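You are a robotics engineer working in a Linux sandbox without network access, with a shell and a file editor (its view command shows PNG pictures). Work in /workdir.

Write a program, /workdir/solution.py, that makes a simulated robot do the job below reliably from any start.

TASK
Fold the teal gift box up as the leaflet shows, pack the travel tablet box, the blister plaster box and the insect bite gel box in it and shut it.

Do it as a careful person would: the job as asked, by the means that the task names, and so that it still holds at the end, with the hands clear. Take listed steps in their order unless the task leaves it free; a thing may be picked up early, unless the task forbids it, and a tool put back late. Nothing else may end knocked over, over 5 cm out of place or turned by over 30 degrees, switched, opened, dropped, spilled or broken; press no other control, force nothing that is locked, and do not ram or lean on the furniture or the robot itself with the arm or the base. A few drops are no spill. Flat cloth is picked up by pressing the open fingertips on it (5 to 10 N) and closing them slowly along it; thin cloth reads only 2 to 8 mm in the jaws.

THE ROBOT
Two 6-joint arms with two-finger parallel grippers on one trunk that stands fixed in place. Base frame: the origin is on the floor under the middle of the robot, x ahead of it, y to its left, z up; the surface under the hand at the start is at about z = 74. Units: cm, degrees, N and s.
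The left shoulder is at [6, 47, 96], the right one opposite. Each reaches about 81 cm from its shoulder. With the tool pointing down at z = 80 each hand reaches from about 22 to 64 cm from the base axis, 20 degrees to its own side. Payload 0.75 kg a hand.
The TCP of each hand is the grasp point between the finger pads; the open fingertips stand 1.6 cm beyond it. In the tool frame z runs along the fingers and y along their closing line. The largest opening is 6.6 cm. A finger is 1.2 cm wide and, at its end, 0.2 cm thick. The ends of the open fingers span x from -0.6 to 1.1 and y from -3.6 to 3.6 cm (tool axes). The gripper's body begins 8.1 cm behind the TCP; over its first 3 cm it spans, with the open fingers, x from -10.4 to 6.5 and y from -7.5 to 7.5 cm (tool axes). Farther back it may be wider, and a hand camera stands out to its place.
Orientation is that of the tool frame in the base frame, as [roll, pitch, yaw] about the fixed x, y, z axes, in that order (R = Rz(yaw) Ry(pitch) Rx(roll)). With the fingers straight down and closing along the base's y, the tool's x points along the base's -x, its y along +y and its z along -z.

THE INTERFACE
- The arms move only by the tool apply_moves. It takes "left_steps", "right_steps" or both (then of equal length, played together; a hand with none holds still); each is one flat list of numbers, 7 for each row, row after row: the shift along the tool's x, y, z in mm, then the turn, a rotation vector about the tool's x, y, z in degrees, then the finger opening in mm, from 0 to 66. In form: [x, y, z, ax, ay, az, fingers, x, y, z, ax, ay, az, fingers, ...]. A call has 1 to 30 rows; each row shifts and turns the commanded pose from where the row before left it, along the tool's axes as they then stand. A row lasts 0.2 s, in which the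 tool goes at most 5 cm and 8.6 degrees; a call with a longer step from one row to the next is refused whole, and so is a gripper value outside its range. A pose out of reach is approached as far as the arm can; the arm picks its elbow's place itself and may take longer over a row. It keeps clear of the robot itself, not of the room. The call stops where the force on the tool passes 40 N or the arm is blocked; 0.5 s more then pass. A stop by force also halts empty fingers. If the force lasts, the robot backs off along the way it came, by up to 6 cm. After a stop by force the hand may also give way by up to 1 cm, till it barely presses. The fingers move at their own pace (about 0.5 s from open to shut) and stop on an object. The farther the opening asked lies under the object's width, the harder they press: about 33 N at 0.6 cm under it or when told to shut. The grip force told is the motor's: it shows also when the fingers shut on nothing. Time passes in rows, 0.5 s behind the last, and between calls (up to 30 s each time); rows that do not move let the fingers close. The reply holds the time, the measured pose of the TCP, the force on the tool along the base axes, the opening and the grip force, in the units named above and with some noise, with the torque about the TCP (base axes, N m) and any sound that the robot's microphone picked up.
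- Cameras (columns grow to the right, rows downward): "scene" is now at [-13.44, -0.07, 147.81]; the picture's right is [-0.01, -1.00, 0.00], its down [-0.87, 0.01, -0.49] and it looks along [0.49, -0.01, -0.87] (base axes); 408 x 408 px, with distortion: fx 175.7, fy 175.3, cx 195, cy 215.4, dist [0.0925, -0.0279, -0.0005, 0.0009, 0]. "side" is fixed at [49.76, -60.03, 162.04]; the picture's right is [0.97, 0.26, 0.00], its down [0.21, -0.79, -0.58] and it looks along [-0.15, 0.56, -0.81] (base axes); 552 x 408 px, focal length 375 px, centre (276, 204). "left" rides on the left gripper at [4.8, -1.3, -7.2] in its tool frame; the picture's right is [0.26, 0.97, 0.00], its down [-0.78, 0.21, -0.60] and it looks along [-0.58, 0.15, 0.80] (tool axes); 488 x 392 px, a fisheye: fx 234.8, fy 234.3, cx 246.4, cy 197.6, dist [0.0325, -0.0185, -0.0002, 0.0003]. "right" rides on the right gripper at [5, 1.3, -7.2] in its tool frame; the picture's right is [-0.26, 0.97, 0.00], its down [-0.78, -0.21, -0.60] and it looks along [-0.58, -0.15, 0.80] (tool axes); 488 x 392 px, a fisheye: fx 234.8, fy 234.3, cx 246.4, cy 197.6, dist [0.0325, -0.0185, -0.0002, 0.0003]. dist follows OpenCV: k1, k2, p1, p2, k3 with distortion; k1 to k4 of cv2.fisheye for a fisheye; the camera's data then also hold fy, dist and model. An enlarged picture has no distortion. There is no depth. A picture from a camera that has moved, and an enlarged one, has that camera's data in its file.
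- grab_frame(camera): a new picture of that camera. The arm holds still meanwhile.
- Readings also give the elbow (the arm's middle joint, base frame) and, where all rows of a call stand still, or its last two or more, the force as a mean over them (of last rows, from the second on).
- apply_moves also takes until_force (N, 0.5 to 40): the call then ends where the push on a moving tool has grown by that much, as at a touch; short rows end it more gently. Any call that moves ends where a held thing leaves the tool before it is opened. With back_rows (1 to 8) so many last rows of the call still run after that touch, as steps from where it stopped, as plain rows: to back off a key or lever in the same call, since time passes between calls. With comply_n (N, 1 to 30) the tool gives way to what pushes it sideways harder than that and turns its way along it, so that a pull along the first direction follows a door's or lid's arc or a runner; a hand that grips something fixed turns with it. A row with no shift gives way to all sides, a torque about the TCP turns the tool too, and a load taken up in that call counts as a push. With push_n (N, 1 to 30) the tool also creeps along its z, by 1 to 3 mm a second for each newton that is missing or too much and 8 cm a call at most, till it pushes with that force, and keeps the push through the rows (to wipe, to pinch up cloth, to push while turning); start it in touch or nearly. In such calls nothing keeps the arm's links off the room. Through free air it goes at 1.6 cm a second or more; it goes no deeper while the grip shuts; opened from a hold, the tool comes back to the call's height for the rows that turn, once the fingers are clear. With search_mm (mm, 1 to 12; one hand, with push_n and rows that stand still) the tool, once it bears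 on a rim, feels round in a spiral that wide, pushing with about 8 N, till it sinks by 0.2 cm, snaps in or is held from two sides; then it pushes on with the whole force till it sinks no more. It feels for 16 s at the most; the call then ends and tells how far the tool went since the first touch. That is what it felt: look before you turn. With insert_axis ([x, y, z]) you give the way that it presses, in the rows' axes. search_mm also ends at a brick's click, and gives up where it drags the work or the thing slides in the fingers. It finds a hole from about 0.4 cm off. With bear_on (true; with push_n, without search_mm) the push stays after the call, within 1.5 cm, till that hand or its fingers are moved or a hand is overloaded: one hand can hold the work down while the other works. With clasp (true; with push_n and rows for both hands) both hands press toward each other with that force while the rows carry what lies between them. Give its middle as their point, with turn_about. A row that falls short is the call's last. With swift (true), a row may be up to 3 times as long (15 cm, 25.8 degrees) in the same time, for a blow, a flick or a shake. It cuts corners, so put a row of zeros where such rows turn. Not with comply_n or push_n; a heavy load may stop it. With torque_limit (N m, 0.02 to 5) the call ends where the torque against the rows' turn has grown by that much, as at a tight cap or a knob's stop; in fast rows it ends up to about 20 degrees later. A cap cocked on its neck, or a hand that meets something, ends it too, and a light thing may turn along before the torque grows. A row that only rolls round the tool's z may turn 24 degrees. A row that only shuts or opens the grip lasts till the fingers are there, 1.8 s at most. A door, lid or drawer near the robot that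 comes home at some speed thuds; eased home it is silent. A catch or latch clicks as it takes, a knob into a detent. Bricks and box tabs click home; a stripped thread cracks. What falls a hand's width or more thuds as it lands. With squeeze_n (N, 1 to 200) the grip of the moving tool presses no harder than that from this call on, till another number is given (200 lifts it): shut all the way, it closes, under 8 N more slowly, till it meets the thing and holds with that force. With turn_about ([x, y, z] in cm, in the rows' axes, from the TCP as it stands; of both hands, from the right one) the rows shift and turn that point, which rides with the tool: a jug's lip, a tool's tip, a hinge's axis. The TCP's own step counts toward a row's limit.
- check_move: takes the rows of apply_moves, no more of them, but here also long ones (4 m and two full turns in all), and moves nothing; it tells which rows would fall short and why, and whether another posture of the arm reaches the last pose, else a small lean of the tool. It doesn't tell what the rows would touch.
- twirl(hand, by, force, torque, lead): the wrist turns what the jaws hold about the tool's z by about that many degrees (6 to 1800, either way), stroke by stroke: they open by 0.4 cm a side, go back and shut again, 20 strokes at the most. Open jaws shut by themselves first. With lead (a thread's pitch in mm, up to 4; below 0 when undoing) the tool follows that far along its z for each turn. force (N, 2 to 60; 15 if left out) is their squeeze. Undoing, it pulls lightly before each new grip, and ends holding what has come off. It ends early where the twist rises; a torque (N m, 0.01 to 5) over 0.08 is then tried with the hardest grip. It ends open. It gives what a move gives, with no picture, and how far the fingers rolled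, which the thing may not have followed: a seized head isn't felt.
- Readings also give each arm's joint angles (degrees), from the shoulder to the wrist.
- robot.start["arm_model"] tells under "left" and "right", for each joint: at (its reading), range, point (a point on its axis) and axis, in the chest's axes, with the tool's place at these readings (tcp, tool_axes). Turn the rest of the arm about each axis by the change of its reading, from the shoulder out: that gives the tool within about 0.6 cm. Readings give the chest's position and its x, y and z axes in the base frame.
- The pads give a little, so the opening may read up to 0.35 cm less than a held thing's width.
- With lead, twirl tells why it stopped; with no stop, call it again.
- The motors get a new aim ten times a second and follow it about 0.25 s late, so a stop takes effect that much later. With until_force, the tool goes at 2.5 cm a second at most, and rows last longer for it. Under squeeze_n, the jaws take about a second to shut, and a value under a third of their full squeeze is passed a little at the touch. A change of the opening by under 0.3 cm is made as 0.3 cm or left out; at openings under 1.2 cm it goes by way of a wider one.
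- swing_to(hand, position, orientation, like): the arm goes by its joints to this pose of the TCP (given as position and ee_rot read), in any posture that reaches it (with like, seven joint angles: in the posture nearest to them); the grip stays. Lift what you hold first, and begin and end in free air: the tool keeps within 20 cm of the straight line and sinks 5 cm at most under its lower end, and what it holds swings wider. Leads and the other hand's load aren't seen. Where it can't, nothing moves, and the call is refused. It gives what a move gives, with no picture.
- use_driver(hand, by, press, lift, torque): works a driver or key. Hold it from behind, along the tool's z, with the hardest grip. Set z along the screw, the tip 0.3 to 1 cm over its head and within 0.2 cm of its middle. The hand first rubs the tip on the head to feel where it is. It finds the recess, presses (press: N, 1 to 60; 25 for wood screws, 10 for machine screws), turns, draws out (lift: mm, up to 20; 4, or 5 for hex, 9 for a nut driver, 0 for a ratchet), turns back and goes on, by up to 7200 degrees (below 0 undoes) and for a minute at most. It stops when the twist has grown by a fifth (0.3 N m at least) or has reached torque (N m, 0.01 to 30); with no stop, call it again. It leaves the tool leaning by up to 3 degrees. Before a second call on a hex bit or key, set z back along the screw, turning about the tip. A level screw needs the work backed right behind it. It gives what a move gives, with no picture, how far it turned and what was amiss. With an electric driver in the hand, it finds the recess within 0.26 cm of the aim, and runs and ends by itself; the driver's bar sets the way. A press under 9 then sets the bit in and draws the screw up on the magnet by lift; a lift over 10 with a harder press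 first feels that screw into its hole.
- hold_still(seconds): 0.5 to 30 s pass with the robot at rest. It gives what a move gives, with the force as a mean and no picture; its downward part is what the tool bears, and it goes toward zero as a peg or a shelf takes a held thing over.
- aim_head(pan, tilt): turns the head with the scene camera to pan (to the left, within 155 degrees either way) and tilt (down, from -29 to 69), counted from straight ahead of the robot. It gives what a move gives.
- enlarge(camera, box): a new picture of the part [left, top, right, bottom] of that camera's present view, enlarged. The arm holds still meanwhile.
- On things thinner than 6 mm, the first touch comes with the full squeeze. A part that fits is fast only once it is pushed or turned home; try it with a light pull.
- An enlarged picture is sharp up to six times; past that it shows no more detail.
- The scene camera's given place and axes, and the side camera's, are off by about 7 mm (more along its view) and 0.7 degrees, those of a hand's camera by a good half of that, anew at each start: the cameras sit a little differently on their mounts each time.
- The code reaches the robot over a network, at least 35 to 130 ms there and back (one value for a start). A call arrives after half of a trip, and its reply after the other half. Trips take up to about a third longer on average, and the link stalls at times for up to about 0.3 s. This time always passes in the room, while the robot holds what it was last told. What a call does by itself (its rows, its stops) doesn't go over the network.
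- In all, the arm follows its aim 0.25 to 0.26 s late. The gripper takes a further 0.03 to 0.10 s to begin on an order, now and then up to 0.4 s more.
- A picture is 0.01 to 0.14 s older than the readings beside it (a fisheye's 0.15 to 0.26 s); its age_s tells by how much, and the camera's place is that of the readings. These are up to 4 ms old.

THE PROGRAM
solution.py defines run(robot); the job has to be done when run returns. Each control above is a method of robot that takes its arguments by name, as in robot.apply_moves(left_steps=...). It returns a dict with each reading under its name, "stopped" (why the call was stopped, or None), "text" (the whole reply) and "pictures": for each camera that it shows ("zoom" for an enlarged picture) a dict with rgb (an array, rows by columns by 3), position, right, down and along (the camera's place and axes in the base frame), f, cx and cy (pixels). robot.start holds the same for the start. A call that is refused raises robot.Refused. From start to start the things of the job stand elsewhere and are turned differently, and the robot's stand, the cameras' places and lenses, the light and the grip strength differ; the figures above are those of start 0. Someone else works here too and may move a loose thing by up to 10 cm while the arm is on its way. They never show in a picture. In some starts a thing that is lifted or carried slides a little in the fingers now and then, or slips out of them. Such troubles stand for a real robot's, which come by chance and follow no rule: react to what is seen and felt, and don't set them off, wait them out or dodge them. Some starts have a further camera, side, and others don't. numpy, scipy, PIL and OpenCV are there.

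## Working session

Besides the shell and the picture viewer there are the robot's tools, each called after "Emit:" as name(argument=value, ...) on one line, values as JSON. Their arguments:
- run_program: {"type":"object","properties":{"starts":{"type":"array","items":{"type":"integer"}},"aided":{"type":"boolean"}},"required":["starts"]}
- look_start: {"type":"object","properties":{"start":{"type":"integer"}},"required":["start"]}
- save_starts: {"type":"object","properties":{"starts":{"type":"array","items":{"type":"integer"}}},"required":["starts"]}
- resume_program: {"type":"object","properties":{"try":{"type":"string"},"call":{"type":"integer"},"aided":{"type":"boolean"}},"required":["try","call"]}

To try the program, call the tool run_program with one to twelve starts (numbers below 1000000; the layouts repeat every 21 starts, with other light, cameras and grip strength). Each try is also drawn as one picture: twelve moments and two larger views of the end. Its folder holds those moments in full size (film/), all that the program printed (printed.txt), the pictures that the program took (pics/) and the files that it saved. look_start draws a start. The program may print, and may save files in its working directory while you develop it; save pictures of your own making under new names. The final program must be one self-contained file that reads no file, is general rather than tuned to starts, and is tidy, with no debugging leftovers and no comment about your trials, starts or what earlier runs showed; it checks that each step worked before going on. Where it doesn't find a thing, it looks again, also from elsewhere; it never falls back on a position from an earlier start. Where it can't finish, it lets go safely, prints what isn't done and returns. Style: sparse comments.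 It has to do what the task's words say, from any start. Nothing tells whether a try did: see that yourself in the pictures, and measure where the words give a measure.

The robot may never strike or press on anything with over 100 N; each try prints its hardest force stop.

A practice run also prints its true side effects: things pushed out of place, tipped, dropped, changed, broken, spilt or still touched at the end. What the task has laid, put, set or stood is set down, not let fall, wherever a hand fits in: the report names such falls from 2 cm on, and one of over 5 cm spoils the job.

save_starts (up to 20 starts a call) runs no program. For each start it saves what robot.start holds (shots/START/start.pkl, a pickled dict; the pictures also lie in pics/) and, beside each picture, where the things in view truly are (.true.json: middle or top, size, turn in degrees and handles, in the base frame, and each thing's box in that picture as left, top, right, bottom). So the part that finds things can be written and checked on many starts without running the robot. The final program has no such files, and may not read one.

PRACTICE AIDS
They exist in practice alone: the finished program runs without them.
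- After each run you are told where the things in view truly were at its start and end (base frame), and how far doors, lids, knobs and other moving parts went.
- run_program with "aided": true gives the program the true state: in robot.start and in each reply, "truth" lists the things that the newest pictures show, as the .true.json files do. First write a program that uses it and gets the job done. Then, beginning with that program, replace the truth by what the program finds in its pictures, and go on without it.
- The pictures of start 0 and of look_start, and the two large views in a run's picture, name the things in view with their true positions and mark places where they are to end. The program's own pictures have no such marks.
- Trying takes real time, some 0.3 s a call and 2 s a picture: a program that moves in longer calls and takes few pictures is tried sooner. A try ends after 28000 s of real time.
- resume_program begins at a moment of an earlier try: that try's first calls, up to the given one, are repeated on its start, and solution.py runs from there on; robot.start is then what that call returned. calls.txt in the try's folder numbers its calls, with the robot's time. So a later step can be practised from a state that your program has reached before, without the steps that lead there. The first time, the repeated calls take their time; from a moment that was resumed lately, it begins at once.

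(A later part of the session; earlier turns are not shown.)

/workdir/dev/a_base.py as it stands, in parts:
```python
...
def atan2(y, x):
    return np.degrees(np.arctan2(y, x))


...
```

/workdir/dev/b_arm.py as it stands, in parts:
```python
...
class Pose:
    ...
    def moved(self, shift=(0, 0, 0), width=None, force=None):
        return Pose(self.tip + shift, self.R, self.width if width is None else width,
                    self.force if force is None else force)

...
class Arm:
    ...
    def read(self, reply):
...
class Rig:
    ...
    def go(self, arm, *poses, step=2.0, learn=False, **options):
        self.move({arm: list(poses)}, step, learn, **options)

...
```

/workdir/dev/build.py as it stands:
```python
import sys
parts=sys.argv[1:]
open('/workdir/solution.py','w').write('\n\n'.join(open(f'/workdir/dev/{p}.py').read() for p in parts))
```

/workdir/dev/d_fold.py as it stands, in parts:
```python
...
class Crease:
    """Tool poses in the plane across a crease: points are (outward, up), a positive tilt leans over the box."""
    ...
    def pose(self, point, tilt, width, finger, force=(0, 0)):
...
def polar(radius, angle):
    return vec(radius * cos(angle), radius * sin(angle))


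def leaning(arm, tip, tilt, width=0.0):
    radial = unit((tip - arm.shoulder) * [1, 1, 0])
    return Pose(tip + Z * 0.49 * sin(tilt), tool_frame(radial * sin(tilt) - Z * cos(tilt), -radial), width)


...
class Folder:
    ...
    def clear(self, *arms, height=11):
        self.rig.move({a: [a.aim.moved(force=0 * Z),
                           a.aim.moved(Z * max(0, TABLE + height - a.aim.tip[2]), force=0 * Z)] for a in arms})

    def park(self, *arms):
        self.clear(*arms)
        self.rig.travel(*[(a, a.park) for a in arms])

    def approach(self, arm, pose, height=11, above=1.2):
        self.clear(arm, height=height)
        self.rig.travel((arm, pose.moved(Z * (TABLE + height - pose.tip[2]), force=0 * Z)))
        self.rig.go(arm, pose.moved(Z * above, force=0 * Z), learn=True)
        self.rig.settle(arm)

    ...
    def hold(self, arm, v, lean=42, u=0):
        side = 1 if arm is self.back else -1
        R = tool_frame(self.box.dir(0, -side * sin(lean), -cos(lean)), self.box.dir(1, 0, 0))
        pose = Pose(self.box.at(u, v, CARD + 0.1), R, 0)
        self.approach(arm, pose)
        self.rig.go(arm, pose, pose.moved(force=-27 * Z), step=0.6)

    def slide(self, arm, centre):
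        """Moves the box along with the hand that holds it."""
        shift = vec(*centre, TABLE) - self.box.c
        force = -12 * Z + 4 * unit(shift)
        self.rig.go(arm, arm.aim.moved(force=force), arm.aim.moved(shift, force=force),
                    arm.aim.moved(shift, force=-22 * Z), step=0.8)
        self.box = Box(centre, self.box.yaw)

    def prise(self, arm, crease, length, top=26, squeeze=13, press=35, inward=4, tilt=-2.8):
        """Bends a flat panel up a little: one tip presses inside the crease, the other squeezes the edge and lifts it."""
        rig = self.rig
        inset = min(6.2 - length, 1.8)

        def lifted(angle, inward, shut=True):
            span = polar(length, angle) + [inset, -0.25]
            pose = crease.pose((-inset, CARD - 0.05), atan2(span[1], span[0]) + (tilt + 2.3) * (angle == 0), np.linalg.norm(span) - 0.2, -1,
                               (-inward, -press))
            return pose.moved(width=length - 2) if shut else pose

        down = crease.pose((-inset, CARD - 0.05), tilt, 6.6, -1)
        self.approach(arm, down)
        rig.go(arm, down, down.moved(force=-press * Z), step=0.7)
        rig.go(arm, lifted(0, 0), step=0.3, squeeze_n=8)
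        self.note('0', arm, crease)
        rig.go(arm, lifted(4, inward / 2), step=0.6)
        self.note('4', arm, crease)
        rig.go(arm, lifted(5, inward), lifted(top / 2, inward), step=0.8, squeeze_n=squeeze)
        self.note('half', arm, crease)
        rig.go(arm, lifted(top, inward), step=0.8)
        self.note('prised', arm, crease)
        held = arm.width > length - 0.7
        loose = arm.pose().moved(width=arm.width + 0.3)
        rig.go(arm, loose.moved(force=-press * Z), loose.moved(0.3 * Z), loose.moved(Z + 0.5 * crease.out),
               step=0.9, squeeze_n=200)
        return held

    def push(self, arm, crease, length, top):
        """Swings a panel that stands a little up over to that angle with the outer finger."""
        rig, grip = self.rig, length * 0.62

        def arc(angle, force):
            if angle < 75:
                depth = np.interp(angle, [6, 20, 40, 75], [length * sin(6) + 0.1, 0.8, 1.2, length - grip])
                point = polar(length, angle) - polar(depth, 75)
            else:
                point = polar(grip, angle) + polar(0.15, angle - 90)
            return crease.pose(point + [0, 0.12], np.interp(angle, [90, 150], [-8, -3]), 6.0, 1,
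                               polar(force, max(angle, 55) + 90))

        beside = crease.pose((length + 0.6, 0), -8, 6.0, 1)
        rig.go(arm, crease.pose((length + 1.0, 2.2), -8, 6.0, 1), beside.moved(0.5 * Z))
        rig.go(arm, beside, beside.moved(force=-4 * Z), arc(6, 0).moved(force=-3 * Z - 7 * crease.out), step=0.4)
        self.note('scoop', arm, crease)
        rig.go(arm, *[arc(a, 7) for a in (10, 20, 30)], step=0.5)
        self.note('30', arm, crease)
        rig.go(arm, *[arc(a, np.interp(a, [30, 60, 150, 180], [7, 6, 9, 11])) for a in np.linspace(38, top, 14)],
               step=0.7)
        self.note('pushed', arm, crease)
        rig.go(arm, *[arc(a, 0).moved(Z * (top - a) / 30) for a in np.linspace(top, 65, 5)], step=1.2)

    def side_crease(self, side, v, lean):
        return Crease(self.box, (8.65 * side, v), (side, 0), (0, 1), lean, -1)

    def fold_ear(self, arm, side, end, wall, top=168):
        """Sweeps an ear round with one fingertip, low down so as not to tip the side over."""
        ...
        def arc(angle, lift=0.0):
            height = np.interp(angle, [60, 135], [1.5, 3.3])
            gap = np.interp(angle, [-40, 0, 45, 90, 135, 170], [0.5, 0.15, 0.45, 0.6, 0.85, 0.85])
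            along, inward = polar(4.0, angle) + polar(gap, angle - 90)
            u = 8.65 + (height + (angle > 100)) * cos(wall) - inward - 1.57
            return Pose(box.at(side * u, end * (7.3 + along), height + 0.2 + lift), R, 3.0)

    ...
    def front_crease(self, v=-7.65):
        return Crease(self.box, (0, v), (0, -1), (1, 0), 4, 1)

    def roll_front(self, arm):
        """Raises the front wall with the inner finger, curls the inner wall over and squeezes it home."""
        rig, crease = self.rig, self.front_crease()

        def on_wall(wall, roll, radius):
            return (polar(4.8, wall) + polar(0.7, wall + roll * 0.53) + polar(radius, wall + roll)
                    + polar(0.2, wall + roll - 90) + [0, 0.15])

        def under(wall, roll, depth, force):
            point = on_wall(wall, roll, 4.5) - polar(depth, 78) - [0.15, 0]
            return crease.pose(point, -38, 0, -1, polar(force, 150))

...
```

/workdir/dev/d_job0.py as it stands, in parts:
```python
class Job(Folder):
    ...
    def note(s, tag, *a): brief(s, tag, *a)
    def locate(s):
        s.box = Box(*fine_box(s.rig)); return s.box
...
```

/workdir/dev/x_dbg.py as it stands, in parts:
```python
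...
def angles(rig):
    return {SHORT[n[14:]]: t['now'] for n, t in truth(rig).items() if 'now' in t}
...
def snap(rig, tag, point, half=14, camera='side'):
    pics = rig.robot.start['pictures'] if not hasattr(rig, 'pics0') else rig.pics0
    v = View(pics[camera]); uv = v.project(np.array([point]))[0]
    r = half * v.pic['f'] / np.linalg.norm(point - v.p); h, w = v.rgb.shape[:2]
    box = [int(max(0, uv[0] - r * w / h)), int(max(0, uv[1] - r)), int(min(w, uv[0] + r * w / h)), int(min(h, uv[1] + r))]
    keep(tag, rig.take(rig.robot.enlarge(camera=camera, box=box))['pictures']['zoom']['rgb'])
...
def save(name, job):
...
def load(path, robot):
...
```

```bash
cd /workdir && cat dev/harness.py dev/h3.py; ls runs | tail -20; ls start0/pics; ls v | tail -50
```

```text
"""Kinematic dry run: reach margins and clearances."""
import pickle, sys
from scipy.spatial import cKDTree
exec(''.join(open(f'/workdir/dev/{p}.py').read() + '\n' for p in ('a_base', 'b_arm', 'c_see', 'd_fold')))
np.set_printoptions(precision=1, suppress=True, linewidth=200)
START = pickle.load(open('/workdir/shots/0/start.pkl', 'rb'))
def slab(x, y, z, d=0.9):
    g = [np.linspace(a, b, max(2, int(abs(b - a) / d) + 1)) for a, b in (x, y, z)]
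    P = np.stack(np.meshgrid(*g, indexing='ij'), -1); m = np.ones(P.shape[:3], bool); m[1:-1, 1:-1, 1:-1] = False
    return P[m]
def body(name):
    s = 1 if name == 'right' else -1
    return np.vstack([slab((-2, 2.5), (-7.5, 7.5), (-11, -8.1)), slab((3.8, 6.5), (s * 1.3 - 2.3, s * 1.3 + 2.3), (-10, -6.5)), slab((-11.3, -6), (-2.2, 2.2), (-14, -9)),
                      slab((-6, 3), (-2.5, 2.5), (-22, -11), 1.3)])
def fingers(w):
    P = []
    for d in np.arange(0, 9.7, 0.5):
        for s in (1, -1):
            x0, x1 = max(0.05 - 0.39 * d, -2.3), min(1.03 + 0.21 * d, 2.3)
            for x in np.linspace(x0, x1, 4):
                for y in (0.07 + 0.12 * d, 0.17 + 0.49 * min(d, 4.7)): P.append((x, s * (w / 2 + y), 1.6 - d))
    return np.array(P)
BODY = {n: body(n) for n in ('left', 'right')}
def cloud(arm, pose, q):
    o = pose.tip - pose.R @ TIP; P = arm.true.links(q)[3]
    fore = np.array([P[2] + t * (P[4] - P[2]) + d for t in np.linspace(0, 1, 16) for d in np.vstack([np.eye(3), -np.eye(3)]) * 3])
    return fingers(pose.width) @ pose.R.T + o, np.vstack([BODY[arm.name] @ pose.R.T + o, fore])
class DryRig(Rig):
    def __init__(s):
        s.arms = {n: Arm(n, START) for n in ('left', 'right')}; s.log = []; s.rows = 0
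    def play(s, queue, options): s.rows += len(next(iter(queue.values()))) + 3
    def settle(s, *a, **k): pass
    def move(s, paths, step=2.0, learn=False, **o):
        at = {a: a.aim for a in s.arms.values()}; q = {a: a.q for a in at}
        Rig.move(s, paths, step, False, **o)
        for goals in zip(*paths.values()):
            start = dict(at)
            for t in (0.34, 0.67, 1):
                for a, g in zip(paths, goals):
                    at[a] = start[a].blend(g, t); q[a] = a.solve(at[a], q[a])
                s.log.append((dict(at), dict(q), list(paths)))
        for a in paths: a.q = q[a]; a.width = 9
class Dry(Folder):
    def __init__(s, c, yaw):
        s.rig = DryRig(); s.box = Box(c, yaw); s.edge = 30; s.card = np.zeros((1, 3))
        s.front, s.back = (s.rig.arms['left'], s.rig.arms['right'])[::s.box.flip]
        for a in s.rig.arms.values():
            a.aim = a.park = Pose(vec(36, 33 * np.sign(a.shoulder[1]), 93), tool_frame(-Z, -X), 6.6); a.q = a.solve(a.aim)
    def note(s, *a): pass
    def report(s, tag):
        log, s.rig.log = s.rig.log, []; out = f'{tag:12s} {s.rig.rows * 0.2:4.0f}s'; s.rig.rows = 0
        gap, low, card, fing = 99, 99, 99, 99; T = cKDTree(s.card)
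        for at, q, moving in log:
            C = {a: cloud(a, at[a], q[a]) for a in at}; A, B = (np.vstack(c) for c in C.values())
            gap = min(gap, cKDTree(A).query(B, distance_upper_bound=12)[0].min())
            for a in moving:
                low = min(low, C[a][1][:, 2].min() - TABLE); card = min(card, T.query(C[a][1])[0].min()); fing = min(fing, T.query(C[a][0])[0].min())
        for a in s.rig.arms.values():
            Q = np.array([q[a] for _, q, m in log if a in m])
            if len(Q): out += f' | {a.name[0]} q2<{Q[:, 1].max():.0f} q4[{Q[:, 3].min():.0f},{Q[:, 3].max():.0f}] q5[{Q[:, 4].min():.0f},{Q[:, 4].max():.0f}] q6[{Q[:, 5].min():.0f},{Q[:, 5].max():.0f}]'
        print(out, f'| hands {gap:.1f} low {low:.1f} body-card {card:.1f} finger-card {fing:.1f}')
    def attempt(s, tag, f, *a, **k):
        try: f(*a, **k)
        except Failed as e: print('   FAILED', tag, e)
        s.report(tag)
    def walls(s, *slabs):
        s.card = np.vstack([slab(*x, d=0.5) for x in slabs]) @ s.box.A.T + s.box.c
exec(open('/workdir/dev/harness.py').read())
import itertools
def swept(j, arm, f, *a, **k):
    j.rig.log=[]
    try: f(*a, **k)
    except Failed as e: print('FAILED', e)
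    P=np.vstack([np.vstack(cloud(arm, at[arm], q[arm])) for at,q,m in j.rig.log if arm in m and at[arm].tip[2] < TABLE+9])
    return np.unique(np.round(P*3)/3,axis=0)
def scan(j, arm, P, spots, side):
    T=cKDTree(P); W=cKDTree(j.card); res=[]
    for (u,v),lean,az,roll in itertools.product(spots,(33,38,42,46),(0,10),(0,90,180,270)):
        h=j.box.dir(sin(az), side*cos(az),0); z=-h*sin(lean)-Z*cos(lean)
        R=tool_frame(z,h)@rot(Z*roll)
        pose=Pose(j.box.at(u,v,0.5),R,0)
        if not arm.reaches(pose,3): continue
        q=arm.solve(pose); f,b=cloud(arm,pose,q)
        low=b[:,2].min()-TABLE
        res.append((min(T.query(np.vstack([f,b]))[0].min(),9),low,W.query(b)[0].min(),W.query(f)[0].min(),(u,v),lean,az,roll,q[4]))
    res=[r for r in res if r[1]>1.5 and r[2]>0.6 and r[3]>0.1 and r[8]>14]
    for r in sorted(res,reverse=True)[:8]: print('   gap %.1f low %.1f body-card %.1f f-card %.1f'%r[:4], r[4:8], 'q5 %.0f'%r[8])


j = Dry((44, 3), 180); F, B = j.front, j.back
j.walls(((-9.2, -8.8), (7.3, -12.7), (0, 4.8)), ((9.2, 8.8), (7.3, -12.7), (0, 4.8)), ((3.3, 9), (8, 7), (0, 5)), ((-3.3, -9), (8, 7), (0, 5)))
P=np.vstack([swept(j,F,j.fold_ear,F,s,-1,80) for s in (1,-1)]); j.report('ear')
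print('front ears'); scan(j,B,P,[(0,3),(0,4),(0,5)],1)
j.walls(((-9.2, -8.8), (-7.3, 7.3), (0, 4.8)), ((9.2, 8.8), (-7.3, 7.3), (0, 4.8)), ((3.3, 9), (8, 7), (0, 5)), ((-3.3, -9), (8, 7), (0, 5)))
for u,lean in ((0,4),(1.5,10)):
  j.front_crease=lambda v=-7.65: Crease(j.box, (u, v), (0, -1), (1, 0), lean, 1)
  j.roll_front(F)
  P=swept(j,F,j.roll_front,F); 
  print([ (j.box.A.T@(at[F].tip-j.box.c)).round(1).tolist()+[round(atan2(*(j.box.A.T@at[F].R[:,2])[1:]*[-1,-1]))] for at,q,m in j.rig.log[-36::3]])
  j.report('roll')
  print('front',u,lean); scan(j,B,P,[(0,3),(0,4),(0,5)],1)
009_start16
010_start2
011_start2
012_start16
013_start16
014_start2
015_start2
016_start2
017_start2
018_start2
019_start2
020_start2
021_start2
022_start3
022_start7
023_start7
024_start7
025_start7
026_start7
027_start7
000_left.json
000_left.png
000_right.json
000_right.png
000_scene.json
000_scene.png
000_side.json
000_side.png
a.png
all_scene.png
all_side.png
b.png
tops.png
```

View /workdir/start0/pics/000_scene.png

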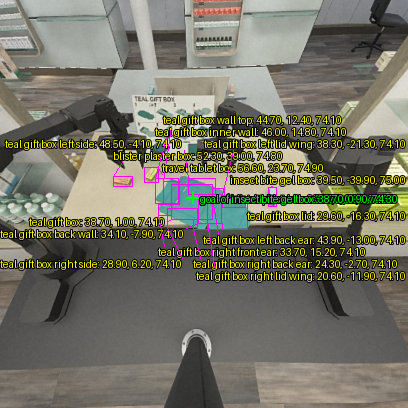

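```bash
cd /workdir && cat dev/e1.py; cat runs/026_start7/printed.txt | head -120; ls runs/026_start7 runs/026_start7/film; ls runs/001*/ runs/002*
```

```text
class Box:
    def __init__(s, c, yaw):
        s.place(c, yaw)
    def place(s, c, yaw):
        s.c, s.yaw = np.array(c, float), yaw
        s.R = rot(Z * yaw); s.flip = 1 if s.R[0, 0] < 0 else -1
        s.A = s.R @ np.diag([s.flip, 1, 1])
    def at(s, *p): return s.c + s.A @ vec(*p)
    def dir(s, *p): return s.A @ vec(*p)
    def pose(s, tip, z, x, width, finger=None):
        R = tool_frame(s.dir(*z), s.dir(*x)); t = s.at(*tip)
        if finger is not None: t = t - R[:, 1] * np.sign(R[:, 1] @ s.dir(*finger)) * width / 2
        return Pose(t, R, width)
class Job:
    def __init__(s, robot):
        s.rig = Rig(robot)
    def setup(s):
        rig = s.rig; s.box = box = Box(*fine_box(rig))
        s.front, s.back = (rig.arms['left'], rig.arms['right'])[::box.flip]
        P, N = flat_rim(); P = P @ box.R.T + box.c; N = N @ box.R.T
        for arm in rig.arms.values():
            sg = np.sign(arm.shoulder[1]); arm.park = Pose(vec(36, 33 * sg, 97), tool_frame(-Z, -X), 6.6)
            rig.swing(arm, arm.park)
        for arm in rig.arms.values():
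            sg = np.sign(arm.shoulder[1]); shots, tips = [], []
            for dx, dy, h, tx, ty, turn in [(0, 10, 16, 0, 15, 0), (-6, 8, 10, 15, 0, -60), (2, 6, 9, 0, 35, -100), (2, 2, 10, 20, 40, -40), (-4, 0, 9, 10, 25, 50), (0, 8, 12, -5, 10, 90)]:
                z = unit([np.tan(np.radians(tx)), -sg * np.tan(np.radians(ty)), -1])
                pose = Pose(box.c + vec(dx, sg * dy, h), tool_frame(z, rot(Z * turn * sg) @ -X), 6.6)
                while not arm.reaches(pose, 3): pose = pose.moved(unit((arm.shoulder - pose.tip) * [1, 1, 0]))
                rig.go(arm, pose, step=2.5, learn=True); e0 = arm.pose().tip - pose.tip
                v = View(rig.look(arm.name)); ct = camera_in_tool(v, arm.reading); f = fit_flat(v, P, N)
                tips += [(*x, ct) for x in fingertip_rays(v, arm.reading, arm.width)]
                if f: shots.append((arm.q, ct, *f))
                print(arm.name, e0, arm.q.round(), f is not None)
            m = calibrate(arm, shots, tips); print(arm.errors, np.abs(m).mean(0), arm.trim)
            arm.aim = arm.pose(); rig.go(arm, arm.park, step=2.5, learn=True)
def run(robot):
    job = Job(Counter(robot)); job.setup(); save('cal', job)
    rig, box, F, B = job.rig, job.box, job.front, job.back
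    hold = lambda h: box.pose((0, -5, h), (0, sin(40), -cos(40)), (0, 1, 0), 6.6)
    rig.go(F, hold(8), hold(1.5)); rig.settle(F); rig.go(F, hold(-0.4), step=0.4); say(rig, 'hold', F)
    lift = lambda u, h, t=22: box.pose((u, 3, h), (-sin(t), 0, -cos(t)), (0, -1, 0), 6.6, (1, 0, 0))
    rig.go(B, lift(14.5, 10), lift(14.5, 1.2)); rig.settle(B); say(rig, 'over', B)
    rig.go(B, lift(14.5, -0.2), step=0.3); say(rig, 'down', B)
    for u in (13.8, 13.3, 12.9, 12.5):
        rig.go(B, lift(u, -0.2), step=0.2); say(rig, f'in {u}', B)
    keep('in', rig.look(B.name)['rgb']); snap(rig, 'in', box.at(8, 0, 0), camera='scene')
    for a in (10, 20, 35, 50, 70, 90):
        rig.go(B, lift(8.65 + 3.8 * cos(a), 3.8 * sin(a)), step=0.4); say(rig, f'arc {a}', B)
    keep('90', rig.look(B.name)['rgb']); snap(rig, '90', box.at(8, 0, 0), camera='scene')
    for a in (90, 115, 140):
        rig.go(B, lift(8.65 + 3.8 * cos(a), 3.8 * sin(a)), step=0.6); say(rig, f'arc {a}', B)
        rig.go(B, *[lift(8.65 + 3.8 * cos(b), 3.8 * sin(b)) for b in range(a, 20, -20)], step=1); say(rig, f'back', B)
    rig.take(robot.hold_still(seconds=10)); say(rig, 'wait')
4        LS=2 box[0.6 0.3 -0.8] (-1.06,0.25)(4.91,0.17) w=5.83 g=8 F=[20 11 11]
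prised   LS=0 box[0.7 0.3 -1.2] (-0.12,0.23)(2.74,1.06) w=2.84 g=0 F=[10  6 12]
rest      box[1.3 0.2 -1.4]
4        RS=4 box[0.1 0.0 0.1] (-1.39,0.23)(4.75,0.31) w=6.0 g=8 F=[-9 -9 21]
prised   RS=22 box[-0.1 0.1 -0.5] (-0.33,0.26)(4.40,1.83) w=4.84 g=11 F=[-17  -7  22]
rest     RS=5 lbe=1 rfe=1 box[-2.0 0.0 -1.4]
4        FL=4 box[-0.0 0.3 -0.1] (-1.74,0.27)(3.94,0.27) w=5.54 g=8 F=[-13 -10  24]
prised   FL=26 box[-0.0 0.3 -0.1] (-1.76,0.27)(3.57,1.75) w=5.39 g=13 F=[-15 -14  25]
rest     FL=7 box[-0.1 -1.3 0.3]
held     lfe=1 box[-0.0 0.0 0.1] F=[ 8 -6 21] e=[ 0.05 -0.15 -0.11]
scoop     box[0.0 0.1 -0.3] (-1.24,0.92)(4.96,0.05) w=6.12 g=4 F=[31 12 -6]
30        box[0.0 0.1 -0.3] (-2.52,3.13)(3.56,2.26) w=6.0 g=0 F=[24 14 -7]
pushed    box[0.0 0.1 -0.3] (-9.59,0.74)(-3.54,0.28) w=5.92 g=0 F=[5 1 8]
rest      box[0.0 0.1 -0.3]
scoop     box[0.0 0.0 0.0] (-1.51,0.79)(4.66,-0.08) w=6.09 g=3 F=[-14 -12   4]
30       RS=28 box[0.0 0.0 0.0] (-2.03,2.67)(4.14,1.79) w=6.09 g=3 F=[ -8  -3 -11]
pushed   RS=143 rbe=-17 rfe=-17 box[-0.0 -0.1 0.2] (-8.75,2.46)(-2.56,2.11) w=6.06 g=2 F=[-14 -11  18]
rest     RS=74 rbe=-5 rfe=-6 box[-0.1 -0.1 0.2]
CHECKPOINT sides call 82
ear       box[0.0 -0.0 -0.0] F=[-15 -11   4] e=[-0.02  0.15 -0.14]
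rest      box[0.0 0.0 -0.0]
ear      RS=64 rbe=138 box[0.0 0.0 -0.0] F=[-7 -9  4] e=[-0.13  0.26 -0.02]
rest     rbe=92 box[0.0 0.0 -0.0]
parked   rbe=73 box[0.1 -0.0 -0.3]
CHECKPOINT backears call 104
slid      box[-0.4 0.7 -0.5] F=[-2 -4 19] e=[-0.03  0.43 -0.2 ]
ear       box[0.0 -0.0 -0.1] F=[-16  12   2] e=[0.03 0.15 0.08]
rest      box[0.0 -0.0 -0.1]
ear      rfe=143 box[0.0 -0.0 -0.1] F=[12 -9 -6] e=[-0.07  0.03  0.04]
rest     rfe=92 box[0.0 -0.0 -0.1]
CHECKPOINT ears call 129
4        IW=2 WT=3 rfe=76 box[0.0 0.0 0.0] (-0.74,0.24)(5.26,0.32) w=5.86 g=6 F=[-11  12  23]
prised   IW=14 WT=13 box[0.0 0.0 0.0] (-0.72,0.27)(4.78,2.18) w=5.68 g=14 F=[-11  17  23]
rest     IW=-0 WT=1 box[-0.0 0.1 -0.1]
CHECKPOINT front call 141
{'BW': 0.0, 'rbe': 72.4, 'RS': 63.7, 'LS': 0.3, 'lbe': 0.7, 'WT': 0.6, 'IW': -0.4, 'rfe': 76.0, 'FW': -0.0, 'LID': -0.0, 'lfe': 0.9}
runs/026_start7:
backears.pkl
calls.txt
ears.pkl
film
film.png
front.pkl
printed.txt
sides.pkl
solution.py

runs/026_start7/film:
00_64s.png
01_79s.png
02_91s.png
03_105s.png
04_120s.png
05_136s.png
06_169s.png
07_190s.png
08_211s.png
09_240s.png
10_275s.png
11_303s.pngls: cannot access 'runs/001*/': No such file or directory
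ls: cannot access 'runs/002*': No such file or directory
```

```bash
cd /workdir && tail -32 runs/026_start7/solution.py; cat runs/027_start7/printed.txt | head -60
```

```text
                pose = Pose(box.c + vec(dx, sg * dy, h), tool_frame(z, rot(Z * turn * sg) @ -X), 6.6)
                while not arm.reaches(pose, 3): pose = pose.moved(unit((arm.shoulder - pose.tip) * [1, 1, 0]))
                rig.go(arm, pose, step=2.5, learn=True); e0 = arm.pose().tip - pose.tip
                v = View(rig.look(arm.name)); ct = camera_in_tool(v, arm.reading); f = fit_flat(v, P, N)
                tips += [(*x, ct) for x in fingertip_rays(v, arm.reading, arm.width)]
                if f: shots.append((arm.q, ct, *f))
            m = calibrate(arm, shots, tips); print(arm.errors, np.abs(m).mean(0), len(shots), len(tips))
            arm.aim = arm.pose(); rig.travel((arm, arm.park))


def run(robot):
    k = 7 if any(abs(t.get('centre', [0])[0] - 44.1) < 0.3 for t in robot.start['truth'] if t['name'] == 'teal gift box') else 3
    job = load(f'022_start{k}/dragged', robot); rig = job.rig; F, B = job.front, job.back
    for side in (-1, 1):
        job.locate(); job.prise(B, job.side_crease(side, 5, 16 if side < 0 else 5), 4.8); job.note('rest')
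    job.locate(); job.prise(B, Crease(job.box, (0, 26.77), (0, 1), (1, 0), 0, 1), 3.9); job.note('rest')
    job.park(B)
    job.locate(); job.hold(F, -1.8); job.note('held', F)
    for side in (-1, 1):
        job.locate(); job.push(B, job.side_crease(side, 3.3, 27 if side < 0 else 16), 4.8, 160); job.note('rest')
    job.clear(B); job.locate(); save('sides', job)
    for side in (-1, 1):
        job.fold_ear(B, side, 1, 76, 150); job.note('rest')
    job.park(B); job.park(F); job.note('parked'); job.locate()
    save('backears', job)
    job.hold(B, 4); job.slide(B, (43, 3)); job.note('slid', B); job.locate()
    for side in (-1, 1):
        job.fold_ear(F, side, -1, 76, 150); job.note('rest')
    job.clear(F); job.locate()
    save('ears', job)
    job.prise(F, job.front_crease(-12.45), 5.2); job.note('rest'); job.clear(F); job.locate()
    save('front', job); print(angles(rig))
{}
stopped in row 9 (right hand): the force on the tool passed its limit at 40 N (the readings are from after the stop); the commanded pose is now the measured one
rest      box[0.0 -0.0 0.0]
flat      box[1.2 -0.0 -0.4]
{'inward': 0}
0         box[0.3 0.2 -0.3] (-1.04,0.25)(4.92,-0.02) w=5.83 g=7 F=[17  9 10]
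4        LS=3 box[0.4 0.2 -0.8] (-0.96,0.25)(4.92,0.27) w=5.74 g=9 F=[18 11 12]
half     LS=10 box[0.7 0.3 -1.7] (-0.05,0.26)(4.86,0.87) w=4.81 g=9 F=[18 10 10]
prised   LS=0 box[0.9 0.4 -1.5] (0.26,0.22)(3.09,1.05) w=2.81 g=0 F=[ 7  5 14]
rest      box[1.1 0.6 -1.8]
flat      box[-0.2 -0.1 0.3]
{'inward': 8}
0         box[0.2 0.1 -0.5] (-1.18,0.26)(4.89,-0.00) w=5.94 g=5 F=[21 12 10]
4        LS=3 box[0.4 0.2 -0.9] (-1.12,0.25)(4.91,0.22) w=5.89 g=8 F=[20  9 11]
half     LS=11 box[0.7 0.3 -1.1] (-1.08,0.26)(4.85,0.93) w=5.83 g=11 F=[18  8 14]
prised   LS=3 box[0.9 0.3 -1.2] (-0.47,0.24)(3.01,1.25) w=3.48 g=0 F=[ 6  2 16]
rest      box[1.3 0.6 -1.3]
flat      box[-0.1 -0.1 0.3]
{'squeeze': 10}
0         box[0.2 0.2 -0.6] (-1.11,0.31)(4.95,0.05) w=5.92 g=6 F=[17 12 10]
4        LS=6 box[0.4 0.3 -1.5] (-0.96,0.25)(4.89,0.26) w=5.71 g=9 F=[17  9 12]
half     LS=14 box[0.5 0.3 -1.6] (-0.96,0.26)(4.82,0.93) w=5.68 g=8 F=[19  8 12]
prised   LS=22 box[1.1 0.5 -1.3] (-0.47,0.27)(4.55,1.78) w=5.1 g=8 F=[15  8 12]
rest     LS=6 box[1.5 0.8 -1.7]
flat     LS=5 box[-0.0 -0.1 0.5]
{'tilt': -4}
0         box[0.1 0.0 -0.2] (-0.68,0.34)(4.93,0.03) w=5.48 g=2 F=[14  7  9]
4        LS=9 box[0.5 -0.0 -1.3] (-0.21,0.26)(4.86,0.29) w=4.93 g=9 F=[18  6 13]
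half     LS=15 box[1.0 0.1 -1.2] (0.04,0.26)(4.79,0.81) w=4.64 g=11 F=[17  7 13]
prised   LS=25 box[1.2 0.2 -1.4] (0.07,0.27)(4.59,1.65) w=4.58 g=10 F=[16 10 13]
rest     LS=7 box[1.4 0.3 -1.5]
flat     LS=6 box[0.1 -0.1 0.5]
```

View /workdir/runs/026_start7/film.png

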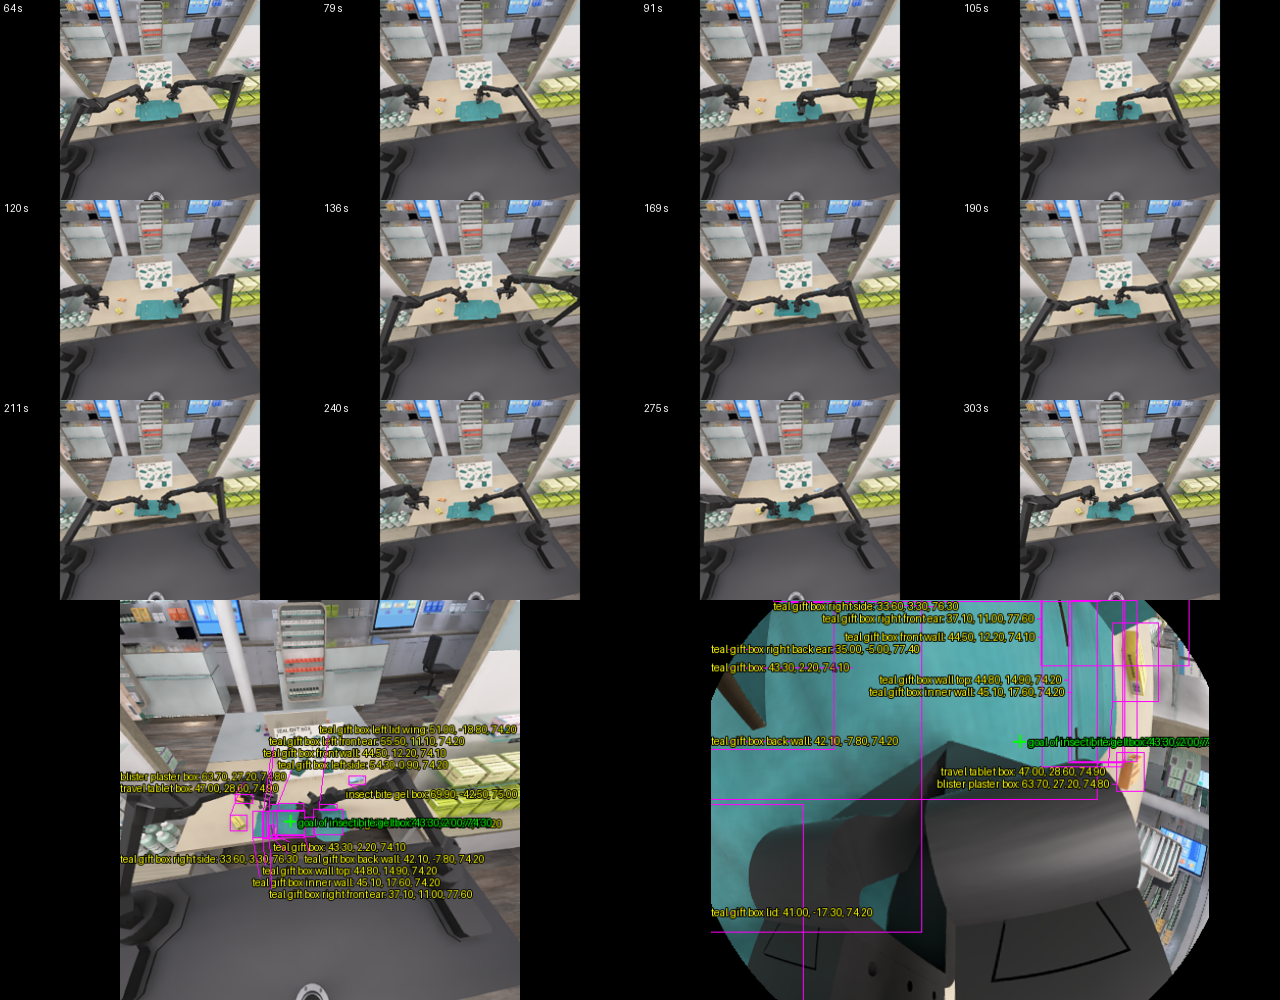

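```bash
cd /workdir && python3 - <<'E'
s=open('dev/d_fold.py').read()
s=s.replace("top=26, squeeze=13, press=35, inward=4, tilt=-2.8","top=26, squeeze=10, press=31, inward=6, tilt=-2.8")
s=s.replace("""        self.note('0', arm, crease)
        rig.go(arm, lifted(4, inward / 2), step=0.6)
        self.note('4', arm, crease)
        rig.go(arm, lifted(5, inward), lifted(top / 2, inward), step=0.8, squeeze_n=squeeze)
        self.note('half', arm, crease)
        rig.go(arm, lifted(top, inward), step=0.8)
""","""        rig.go(arm, lifted(4, inward / 2), step=0.6)
        rig.go(arm, lifted(5, inward), lifted(top / 2, inward), lifted(top, inward), step=0.8, squeeze_n=squeeze)
""")
s=s.replace("""        self.note('scoop', arm, crease)
        rig.go(arm, *[arc(a, 7) for a in (10, 20, 30)], step=0.5)
        self.note('30', arm, crease)
""","""        rig.go(arm, *[arc(a, 7) for a in (10, 20, 30)], step=0.5)
""")
open('dev/d_fold.py','w').write(s)
E
cat > dev/e2.py <<'E'
def run(robot):
    k = 7 if any(abs(t.get('centre', [0])[0] - 44.1) < 0.3 for t in robot.start['truth'] if t['name'] == 'teal gift box') else 3
    job = load(f'022_start{k}/dragged', robot); rig = job.rig; F, B = job.front, job.back
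    for side in (-1, 1):
        for _ in range(3):
            job.locate(); ok = job.prise(B, job.side_crease(side, 4, 14 if side < 0 else 5), 4.8); job.note('rest')
            if ok: break
    job.locate(); job.prise(B, Crease(job.box, (0, 26.77), (0, 1), (1, 0), 0, 1), 3.9); job.note('rest')
    job.park(B)
    job.locate(); job.hold(F, -1.8); job.note('held', F)
    for side in (-1, 1):
        job.locate(); job.push(B, job.side_crease(side, 3.3, 27 if side < 0 else 16), 4.8, 160); job.note('rest')
    job.clear(B); job.locate(); save('sides', job)
    for side in (-1, 1):
        job.fold_ear(B, side, 1, 76, 150); job.note('rest')
    job.park(B); job.park(F); job.note('parked'); job.locate()
    save('backears', job)
    job.hold(B, 4); job.slide(B, (43, 3)); job.note('slid', B); job.locate()
    for side in (-1, 1):
        job.fold_ear(F, side, -1, 76, 150); job.note('rest')
    job.clear(F); job.locate()
    save('ears', job)
    job.prise(F, job.front_crease(-12.45), 5.2, top=42); job.note('rest'); job.clear(F); job.locate()
    save('front', job); print(angles(rig))
    job.roll_front(F); job.clear(F); job.note('rest'); job.locate(); save('rolled', job); print(angles(rig))
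E
python3 dev/build.py a_base b_arm c_see x_dbg d_fold d_job0 e2
```

```text
(no output)
```

Emit:
resume_program(try="022_start7", call=35, aided=true)

```text
start 7: the program ran to its end; ended at 346 s after 128 calls; force stops 0; side effects: travel box is still touched; picture: runs/028_start7/film.png
truly, at the start (base frame, cm): teal gift box middle [47.1, -2.2, 74.1], turned 172.0 degrees; travel tablet box middle [47.0, 28.6, 74.9], turned 33.0 degrees; teal gift box inside top [47.1, -2.4, 74.3], turned 172.0 degrees; blister plaster box middle [63.7, 27.2, 74.8], turned 64.0 degrees; insect bite gel box middle [69.9, -42.5, 75.0], turned 100.0 degrees; teal gift box right lid wing middle [34.4, -20.5, 74.1], turned to 0.0 degrees (shut 90.0, open 0.0); teal gift box lid middle [44.4, -21.6, 74.1], turned to -0.0 degrees (shut 90.0, open 0.0); teal gift box right back ear middle [34.8, -10.6, 74.1], turned to 0.0 degrees (shut 90.0, open 0.0); teal gift box back wall middle [45.7, -12.2, 74.1], turned to -0.0 degrees (shut 90.0, open 0.0); teal gift box lid flap middle [43.1, -30.6, 74.1], turned to 0.0 degrees (shut 90.0, open 0.0); teal gift box left lid wing middle [54.2, -23.4, 74.1], turned to 0.0 degrees (shut 90.0, open 0.0); teal gift box right side middle [36.2, -0.6, 74.1], turned to -0.0 degrees (shut 90.0, open 0.0); teal gift box left back ear middle [56.7, -13.7, 74.1], turned to 0.0 degrees (shut 90.0, open 0.0); teal gift box right front ear middle [37.7, 9.5, 74.1], turned to -0.0 degrees (shut 90.0, open 0.0); teal gift box left side middle [58.1, -3.8, 74.1], turned to 0.0 degrees (shut 90.0, open 0.0); teal gift box wall top middle [49.0, 10.5, 74.1], turned to -0.0 degrees (shut 90.0, open 0.0)
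truly, at the end (base frame, cm): teal gift box middle [43.3, 2.4, 74.1], turned 175.0 degrees; travel tablet box middle [47.0, 28.6, 74.9], turned 33.0 degrees; teal gift box inside top [43.3, 2.2, 74.3], turned 175.0 degrees; blister plaster box middle [63.7, 27.2, 74.8], turned 64.0 degrees; insect bite gel box middle [69.9, -42.5, 75.0], turned 100.0 degrees; teal gift box inner wall middle [44.2, 11.2, 81.8], turned to 13.2 degrees (shut 90.0, open 0.0); teal gift box back wall middle [42.4, -7.6, 74.2], turned to 0.0 degrees (shut 90.0, open 0.0); teal gift box wall top middle [44.2, 11.3, 79.1], turned to 7.9 degrees (shut 90.0, open 0.0); teal gift box right back ear middle [34.7, -4.8, 77.6], turned to 74.5 degrees (shut 90.0, open 0.0); teal gift box front wall middle [44.1, 10.7, 76.5], turned to 74.7 degrees (shut 90.0, open 0.0); teal gift box left side middle [53.3, 1.5, 76.1], turned to 54.3 degrees (shut 90.0, open 0.0); teal gift box right side middle [33.3, 3.4, 76.1], turned to 55.1 degrees (shut 90.0, open 0.0); teal gift box left front ear middle [51.7, 8.9, 77.8], turned to 91.9 degrees (shut 90.0, open 0.0); teal gift box right front ear middle [36.4, 10.3, 77.8], turned to 92.1 degrees (shut 90.0, open 0.0); teal gift box lid middle [41.5, -17.1, 74.2], turned to -0.0 degrees (shut 90.0, open 0.0); teal gift box left lid wing middle [51.4, -18.4, 74.2], turned to 0.0 degrees (shut 90.0, open 0.0)
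truly, parts that move: teal gift box right lid wing turns from 90 (shut) to 0 (open) degrees: 0 at the start, 0 to 0 on the way, 0 at the end; teal gift box lid turns from 90 (shut) to 0 (open) degrees: -0 at the start, -0.1 to -0 on the way, -0 at the end; teal gift box right back ear turns from 90 (shut) to 0 (open) degrees: 0 at the start, -19.8 to 141 on the way, 74.5 at the end; teal gift box back wall turns from 90 (shut) to 0 (open) degrees: -0 at the start, -0 to 0.1 on the way, 0 at the end; teal gift box lid flap turns from 90 (shut) to 0 (open) degrees: 0 at the start, 0 to 23.5 on the way, 6.1 at the end; teal gift box left lid wing turns from 90 (shut) to 0 (open) degrees: 0 at the start, 0 to 0 on the way, 0 at the end; teal gift box right side turns from 90 (shut) to 0 (open) degrees: -0 at the start, -0 to 144.4 on the way, 55.1 at the end; teal gift box left back ear turns from 90 (shut) to 0 (open) degrees: 0 at the start, -10.9 to 140.1 on the way, 73.9 at the end
 LS=64 lbe=140 box[0.0 0.0 -0.0] F=[-15 -11   3] e=[-0.03 -0.06  0.03]
rest     lbe=95 box[0.0 0.0 -0.0]
ear      RS=62 lbe=74 rbe=141 box[0.0 0.0 0.0] F=[ -8 -10   4] e=[0.08 0.05 0.03]
rest     rbe=94 box[0.0 0.0 -0.0]
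parked   rbe=75 box[0.0 -0.1 0.1]
CHECKPOINT backears call 105
slid      box[-0.3 0.7 -0.8] F=[-11 -13  24] e=[ 0.09  0.42 -0.22]
ear      LS=66 lfe=138 box[-0.0 -0.1 0.0] F=[-16  12   2] e=[ 0.09 -0.15 -0.06]
rest     lfe=92 box[-0.0 -0.1 0.0]
ear      RS=65 lfe=73 rfe=142 box[-0.0 -0.1 0.0] F=[11 -8 -6] e=[-0.18 -0.06  0.01]
rest     RS=64 rfe=93 box[-0.0 -0.1 0.0]
CHECKPOINT ears call 132
prised   IW=28 WT=14 rfe=75 box[-0.0 -0.0 0.1] (-0.50,0.24)(4.12,3.24) w=5.37 g=9 F=[-11  20  26]
rest     IW=8 WT=0 box[-0.0 -0.0 0.1]
CHECKPOINT front call 142
{'BW': 0.0, 'lbe': 74.0, 'rbe': 74.5, 'LS': 65.4, 'RS': 64.2, 'IW': 7.9, 'WT': 0.3, 'lfe': 72.8, 'FW': -0.0, 'rfe': 75.1, 'LID': -0.0}
under    FW=23 IW=30 WT=22 box[-0.0 -0.0 -0.1] F=[-1  4 -1] e=[-0.17 -0.24  0.29]
curl     FW=46 IW=26 WT=19 box[-0.0 -0.0 -0.1] F=[-11   9   6] e=[-0.22 -0.15  0.06]
curl     FW=67 IW=21 WT=15 lfe=78 rfe=78 box[-0.0 -0.0 -0.1] F=[-7  8  5] e=[-0.09 -0.14  0.01]
curl     FW=84 IW=17 WT=12 lfe=87 rfe=87 box[-0.0 -0.0 -0.1] F=[-8 10  5] e=[ 0.08 -0.34 -0.15]
curl     FW=97 IW=15 WT=11 lfe=107 rfe=106 box[-0.0 -0.0 -0.1] F=[-10   9   7] e=[-0.07 -0.23  0.01]
tuck     FW=101 IW=13 LS=65 RS=64 WT=9 lfe=121 rfe=120 box[-0.0 -0.0 -0.1] F=[-10  14   5] e=[-0.33 -0.79 -0.33]
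tuck     FW=111 LS=60 RS=60 lfe=151 rfe=150 box[-0.0 -0.0 -0.1] F=[-12  16   6] e=[-0.35 -0.79 -0.07]
tuck     FW=120 LS=51 RS=51 WT=10 lfe=159 rfe=160 box[-0.0 -0.0 -0.1] F=[-11  17  11] e=[-0.39 -0.72  0.25]
tuck     FW=124 LS=45 RS=45 lfe=160 box[-0.0 -0.0 -0.2] F=[-13  16  12] e=[-0.38 -0.19  0.79]
tuck     FW=127 LS=36 RS=36 WT=8 lfe=151 rfe=151 box[-0.0 -0.0 -0.2] F=[-10  10  14] e=[-0.42  0.46  1.2 ]
tuck     LS=35 RS=34 lfe=148 rfe=148 box[-0.0 -0.0 -0.2] F=[-9  6 12] e=[-0.38  1.11  1.64]
tuck     FW=125 lfe=146 rfe=146 box[-0.0 -0.0 -0.2] F=[-8  5 15] e=[-0.35  1.5   1.89]
squeeze  FW=118 LS=38 RS=38 lfe=139 rfe=138 box[-0.0 -0.0 -0.2] F=[  5 -11  15] e=[-0.36  1.61  1.93]
open     FW=129 LS=31 RS=31 lfe=147 rfe=147 box[-0.0 -0.0 -0.2] F=[-4  1 17] e=[-0.34  0.67  1.65]
rest     FW=75 LS=54 RS=55 lfe=92 rfe=92 box[-0.0 -0.0 0.1]
CHECKPOINT rolled call 163
{'IW': 13.2, 'BW': 0.0, 'WT': 7.9, 'lbe': 73.9, 'rbe': 74.5, 'FW': 74.7, 'LS': 54.3, 'RS': 55.1, 'lfe': 91.9, 'rfe': 92.1, 'LID': -0.0}
```

```bash
cd /workdir && python3 - <<'E'
s=open('dev/d_fold.py').read()
i=s.index("    def roll_front(self, arm):")
s=s[:i]+'''    def bend_roll(self, arm):
        """Curls the inner wall over while the front wall lies on the table, so that its creases keep a bend."""
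        rig, crease = self.rig, self.front_crease()

        def under(wall, roll, depth, tilt, force):
            point = on_wall(wall, roll, 4.5) - polar(depth, 116 + tilt) - [0.15, 0]
            return crease.pose(point, tilt, 0, -1, polar(force, max(150, roll + 115)))

        def onto(roll, force, lift=0):
            return crease.pose(on_wall(0, roll, 3.3) + [0, lift], 3, 0, -1, polar(force, roll + 100))

        start = crease.pose((10.8, 0.3), -38, 0, -1)
        self.approach(arm, start, above=0.6)
        rig.go(arm, start, under(0, 10, 0.6, -38, 0), under(0, 10, 0.6, -38, 3), step=0.3)
        rig.go(arm, under(3, 22, 0.7, -38, 3), under(8, 35, 0.9, -33, 4), under(10, 48, 1.2, -22, 5), step=0.6)
        self.note('under', arm)
        rig.go(arm, under(8, 65, 1.3, -10, 6), under(5, 85, 1.3, 0, 7), under(0, 105, 1.3, 3, 7), step=0.6)
        self.note('edge', arm)
        rig.go(arm, onto(125, 8), onto(145, 9), onto(165, 9), step=0.6)
        self.note('onto', arm)
        rig.go(arm, onto(150, 0), onto(120, 0, 0.5), onto(90, 0, 1.5), onto(70, 0, 3), step=1.2)

    def roll_front(self, arm):
        """Raises the front wall with the outer finger, turns the inner wall down and squeezes it home."""
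        rig, crease = self.rig, self.front_crease()

        def behind(wall, force, width=6.6):
            point = polar(4.4, wall) + polar(0.15, wall - 90) + [0, 0.15]
            return crease.pose(point, -38, width, 1, polar(force, max(wall, 35) + 90))

        start = crease.pose((6.6, 0.1), -38, 6.6, 1)
        self.approach(arm, start, height=13, above=0.6)
        rig.go(arm, start, start.moved(force=-3 * Z), crease.pose((4.9, 0), -38, 6.6, 1, (-5, -2)), step=0.4)
        self.note('scoop', arm)
        rig.go(arm, *[behind(a, 6) for a in (10, 25, 45)], step=0.6)
        self.note('45', arm)
        rig.go(arm, *[behind(a, 7) for a in (60, 75, 85)], behind(85, 7, 4.5), step=0.7)
        self.note('85', arm)
        for roll in (100, 115, 130, 150, 168, 180):
            wall = np.interp(roll, [100, 150], [86, 91])
            inner = on_wall(wall, roll, 2.9)
            outer = polar(np.interp(roll, [100, 115, 150], [3.6, 3.0, 2.2]), wall) + polar(0.15, wall - 90) + [0, 0.15]
            span = outer - inner
            rig.go(arm, crease.pose(inner, atan2(span[1], span[0]), np.linalg.norm(span) - 0.14, -1, (-2, -8)), step=0.4)
            self.note('tuck', arm)
        rig.go(arm, arm.aim.moved(width=0), arm.aim.moved(width=0), squeeze_n=200)
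        self.note('squeeze', arm)
        rig.go(arm, arm.aim.moved(width=3.0, force=0 * Z))
        self.note('open', arm)
'''
s=s.replace('''def leaning(arm''','''def on_wall(wall, roll, radius):
    """A point on the inner wall's back, seen from the front crease."""
    return (polar(4.8, wall) + polar(0.7, wall + roll * 0.5) + polar(radius, wall + roll)
            + polar(0.2, wall + roll - 90) + [0, 0.15])


def leaning(arm''',1)
open('dev/d_fold.py','w').write(s)
E
cat > dev/e2.py <<'E'
def run(robot):
    job = load('028_start7/front', robot); rig = job.rig; F, B = job.front, job.back
    job.bend_roll(F); job.note('rest'); job.clear(F); job.locate(); save('bent', job)
    job.roll_front(F); snap(rig, 'r', job.box.c, 16, 'scene'); job.clear(F); job.note('rest'); job.locate(); save('rolled', job); print(angles(rig))
E
python3 dev/build.py a_base b_arm c_see x_dbg d_fold d_job0 e2
```

```text
(no output)
```

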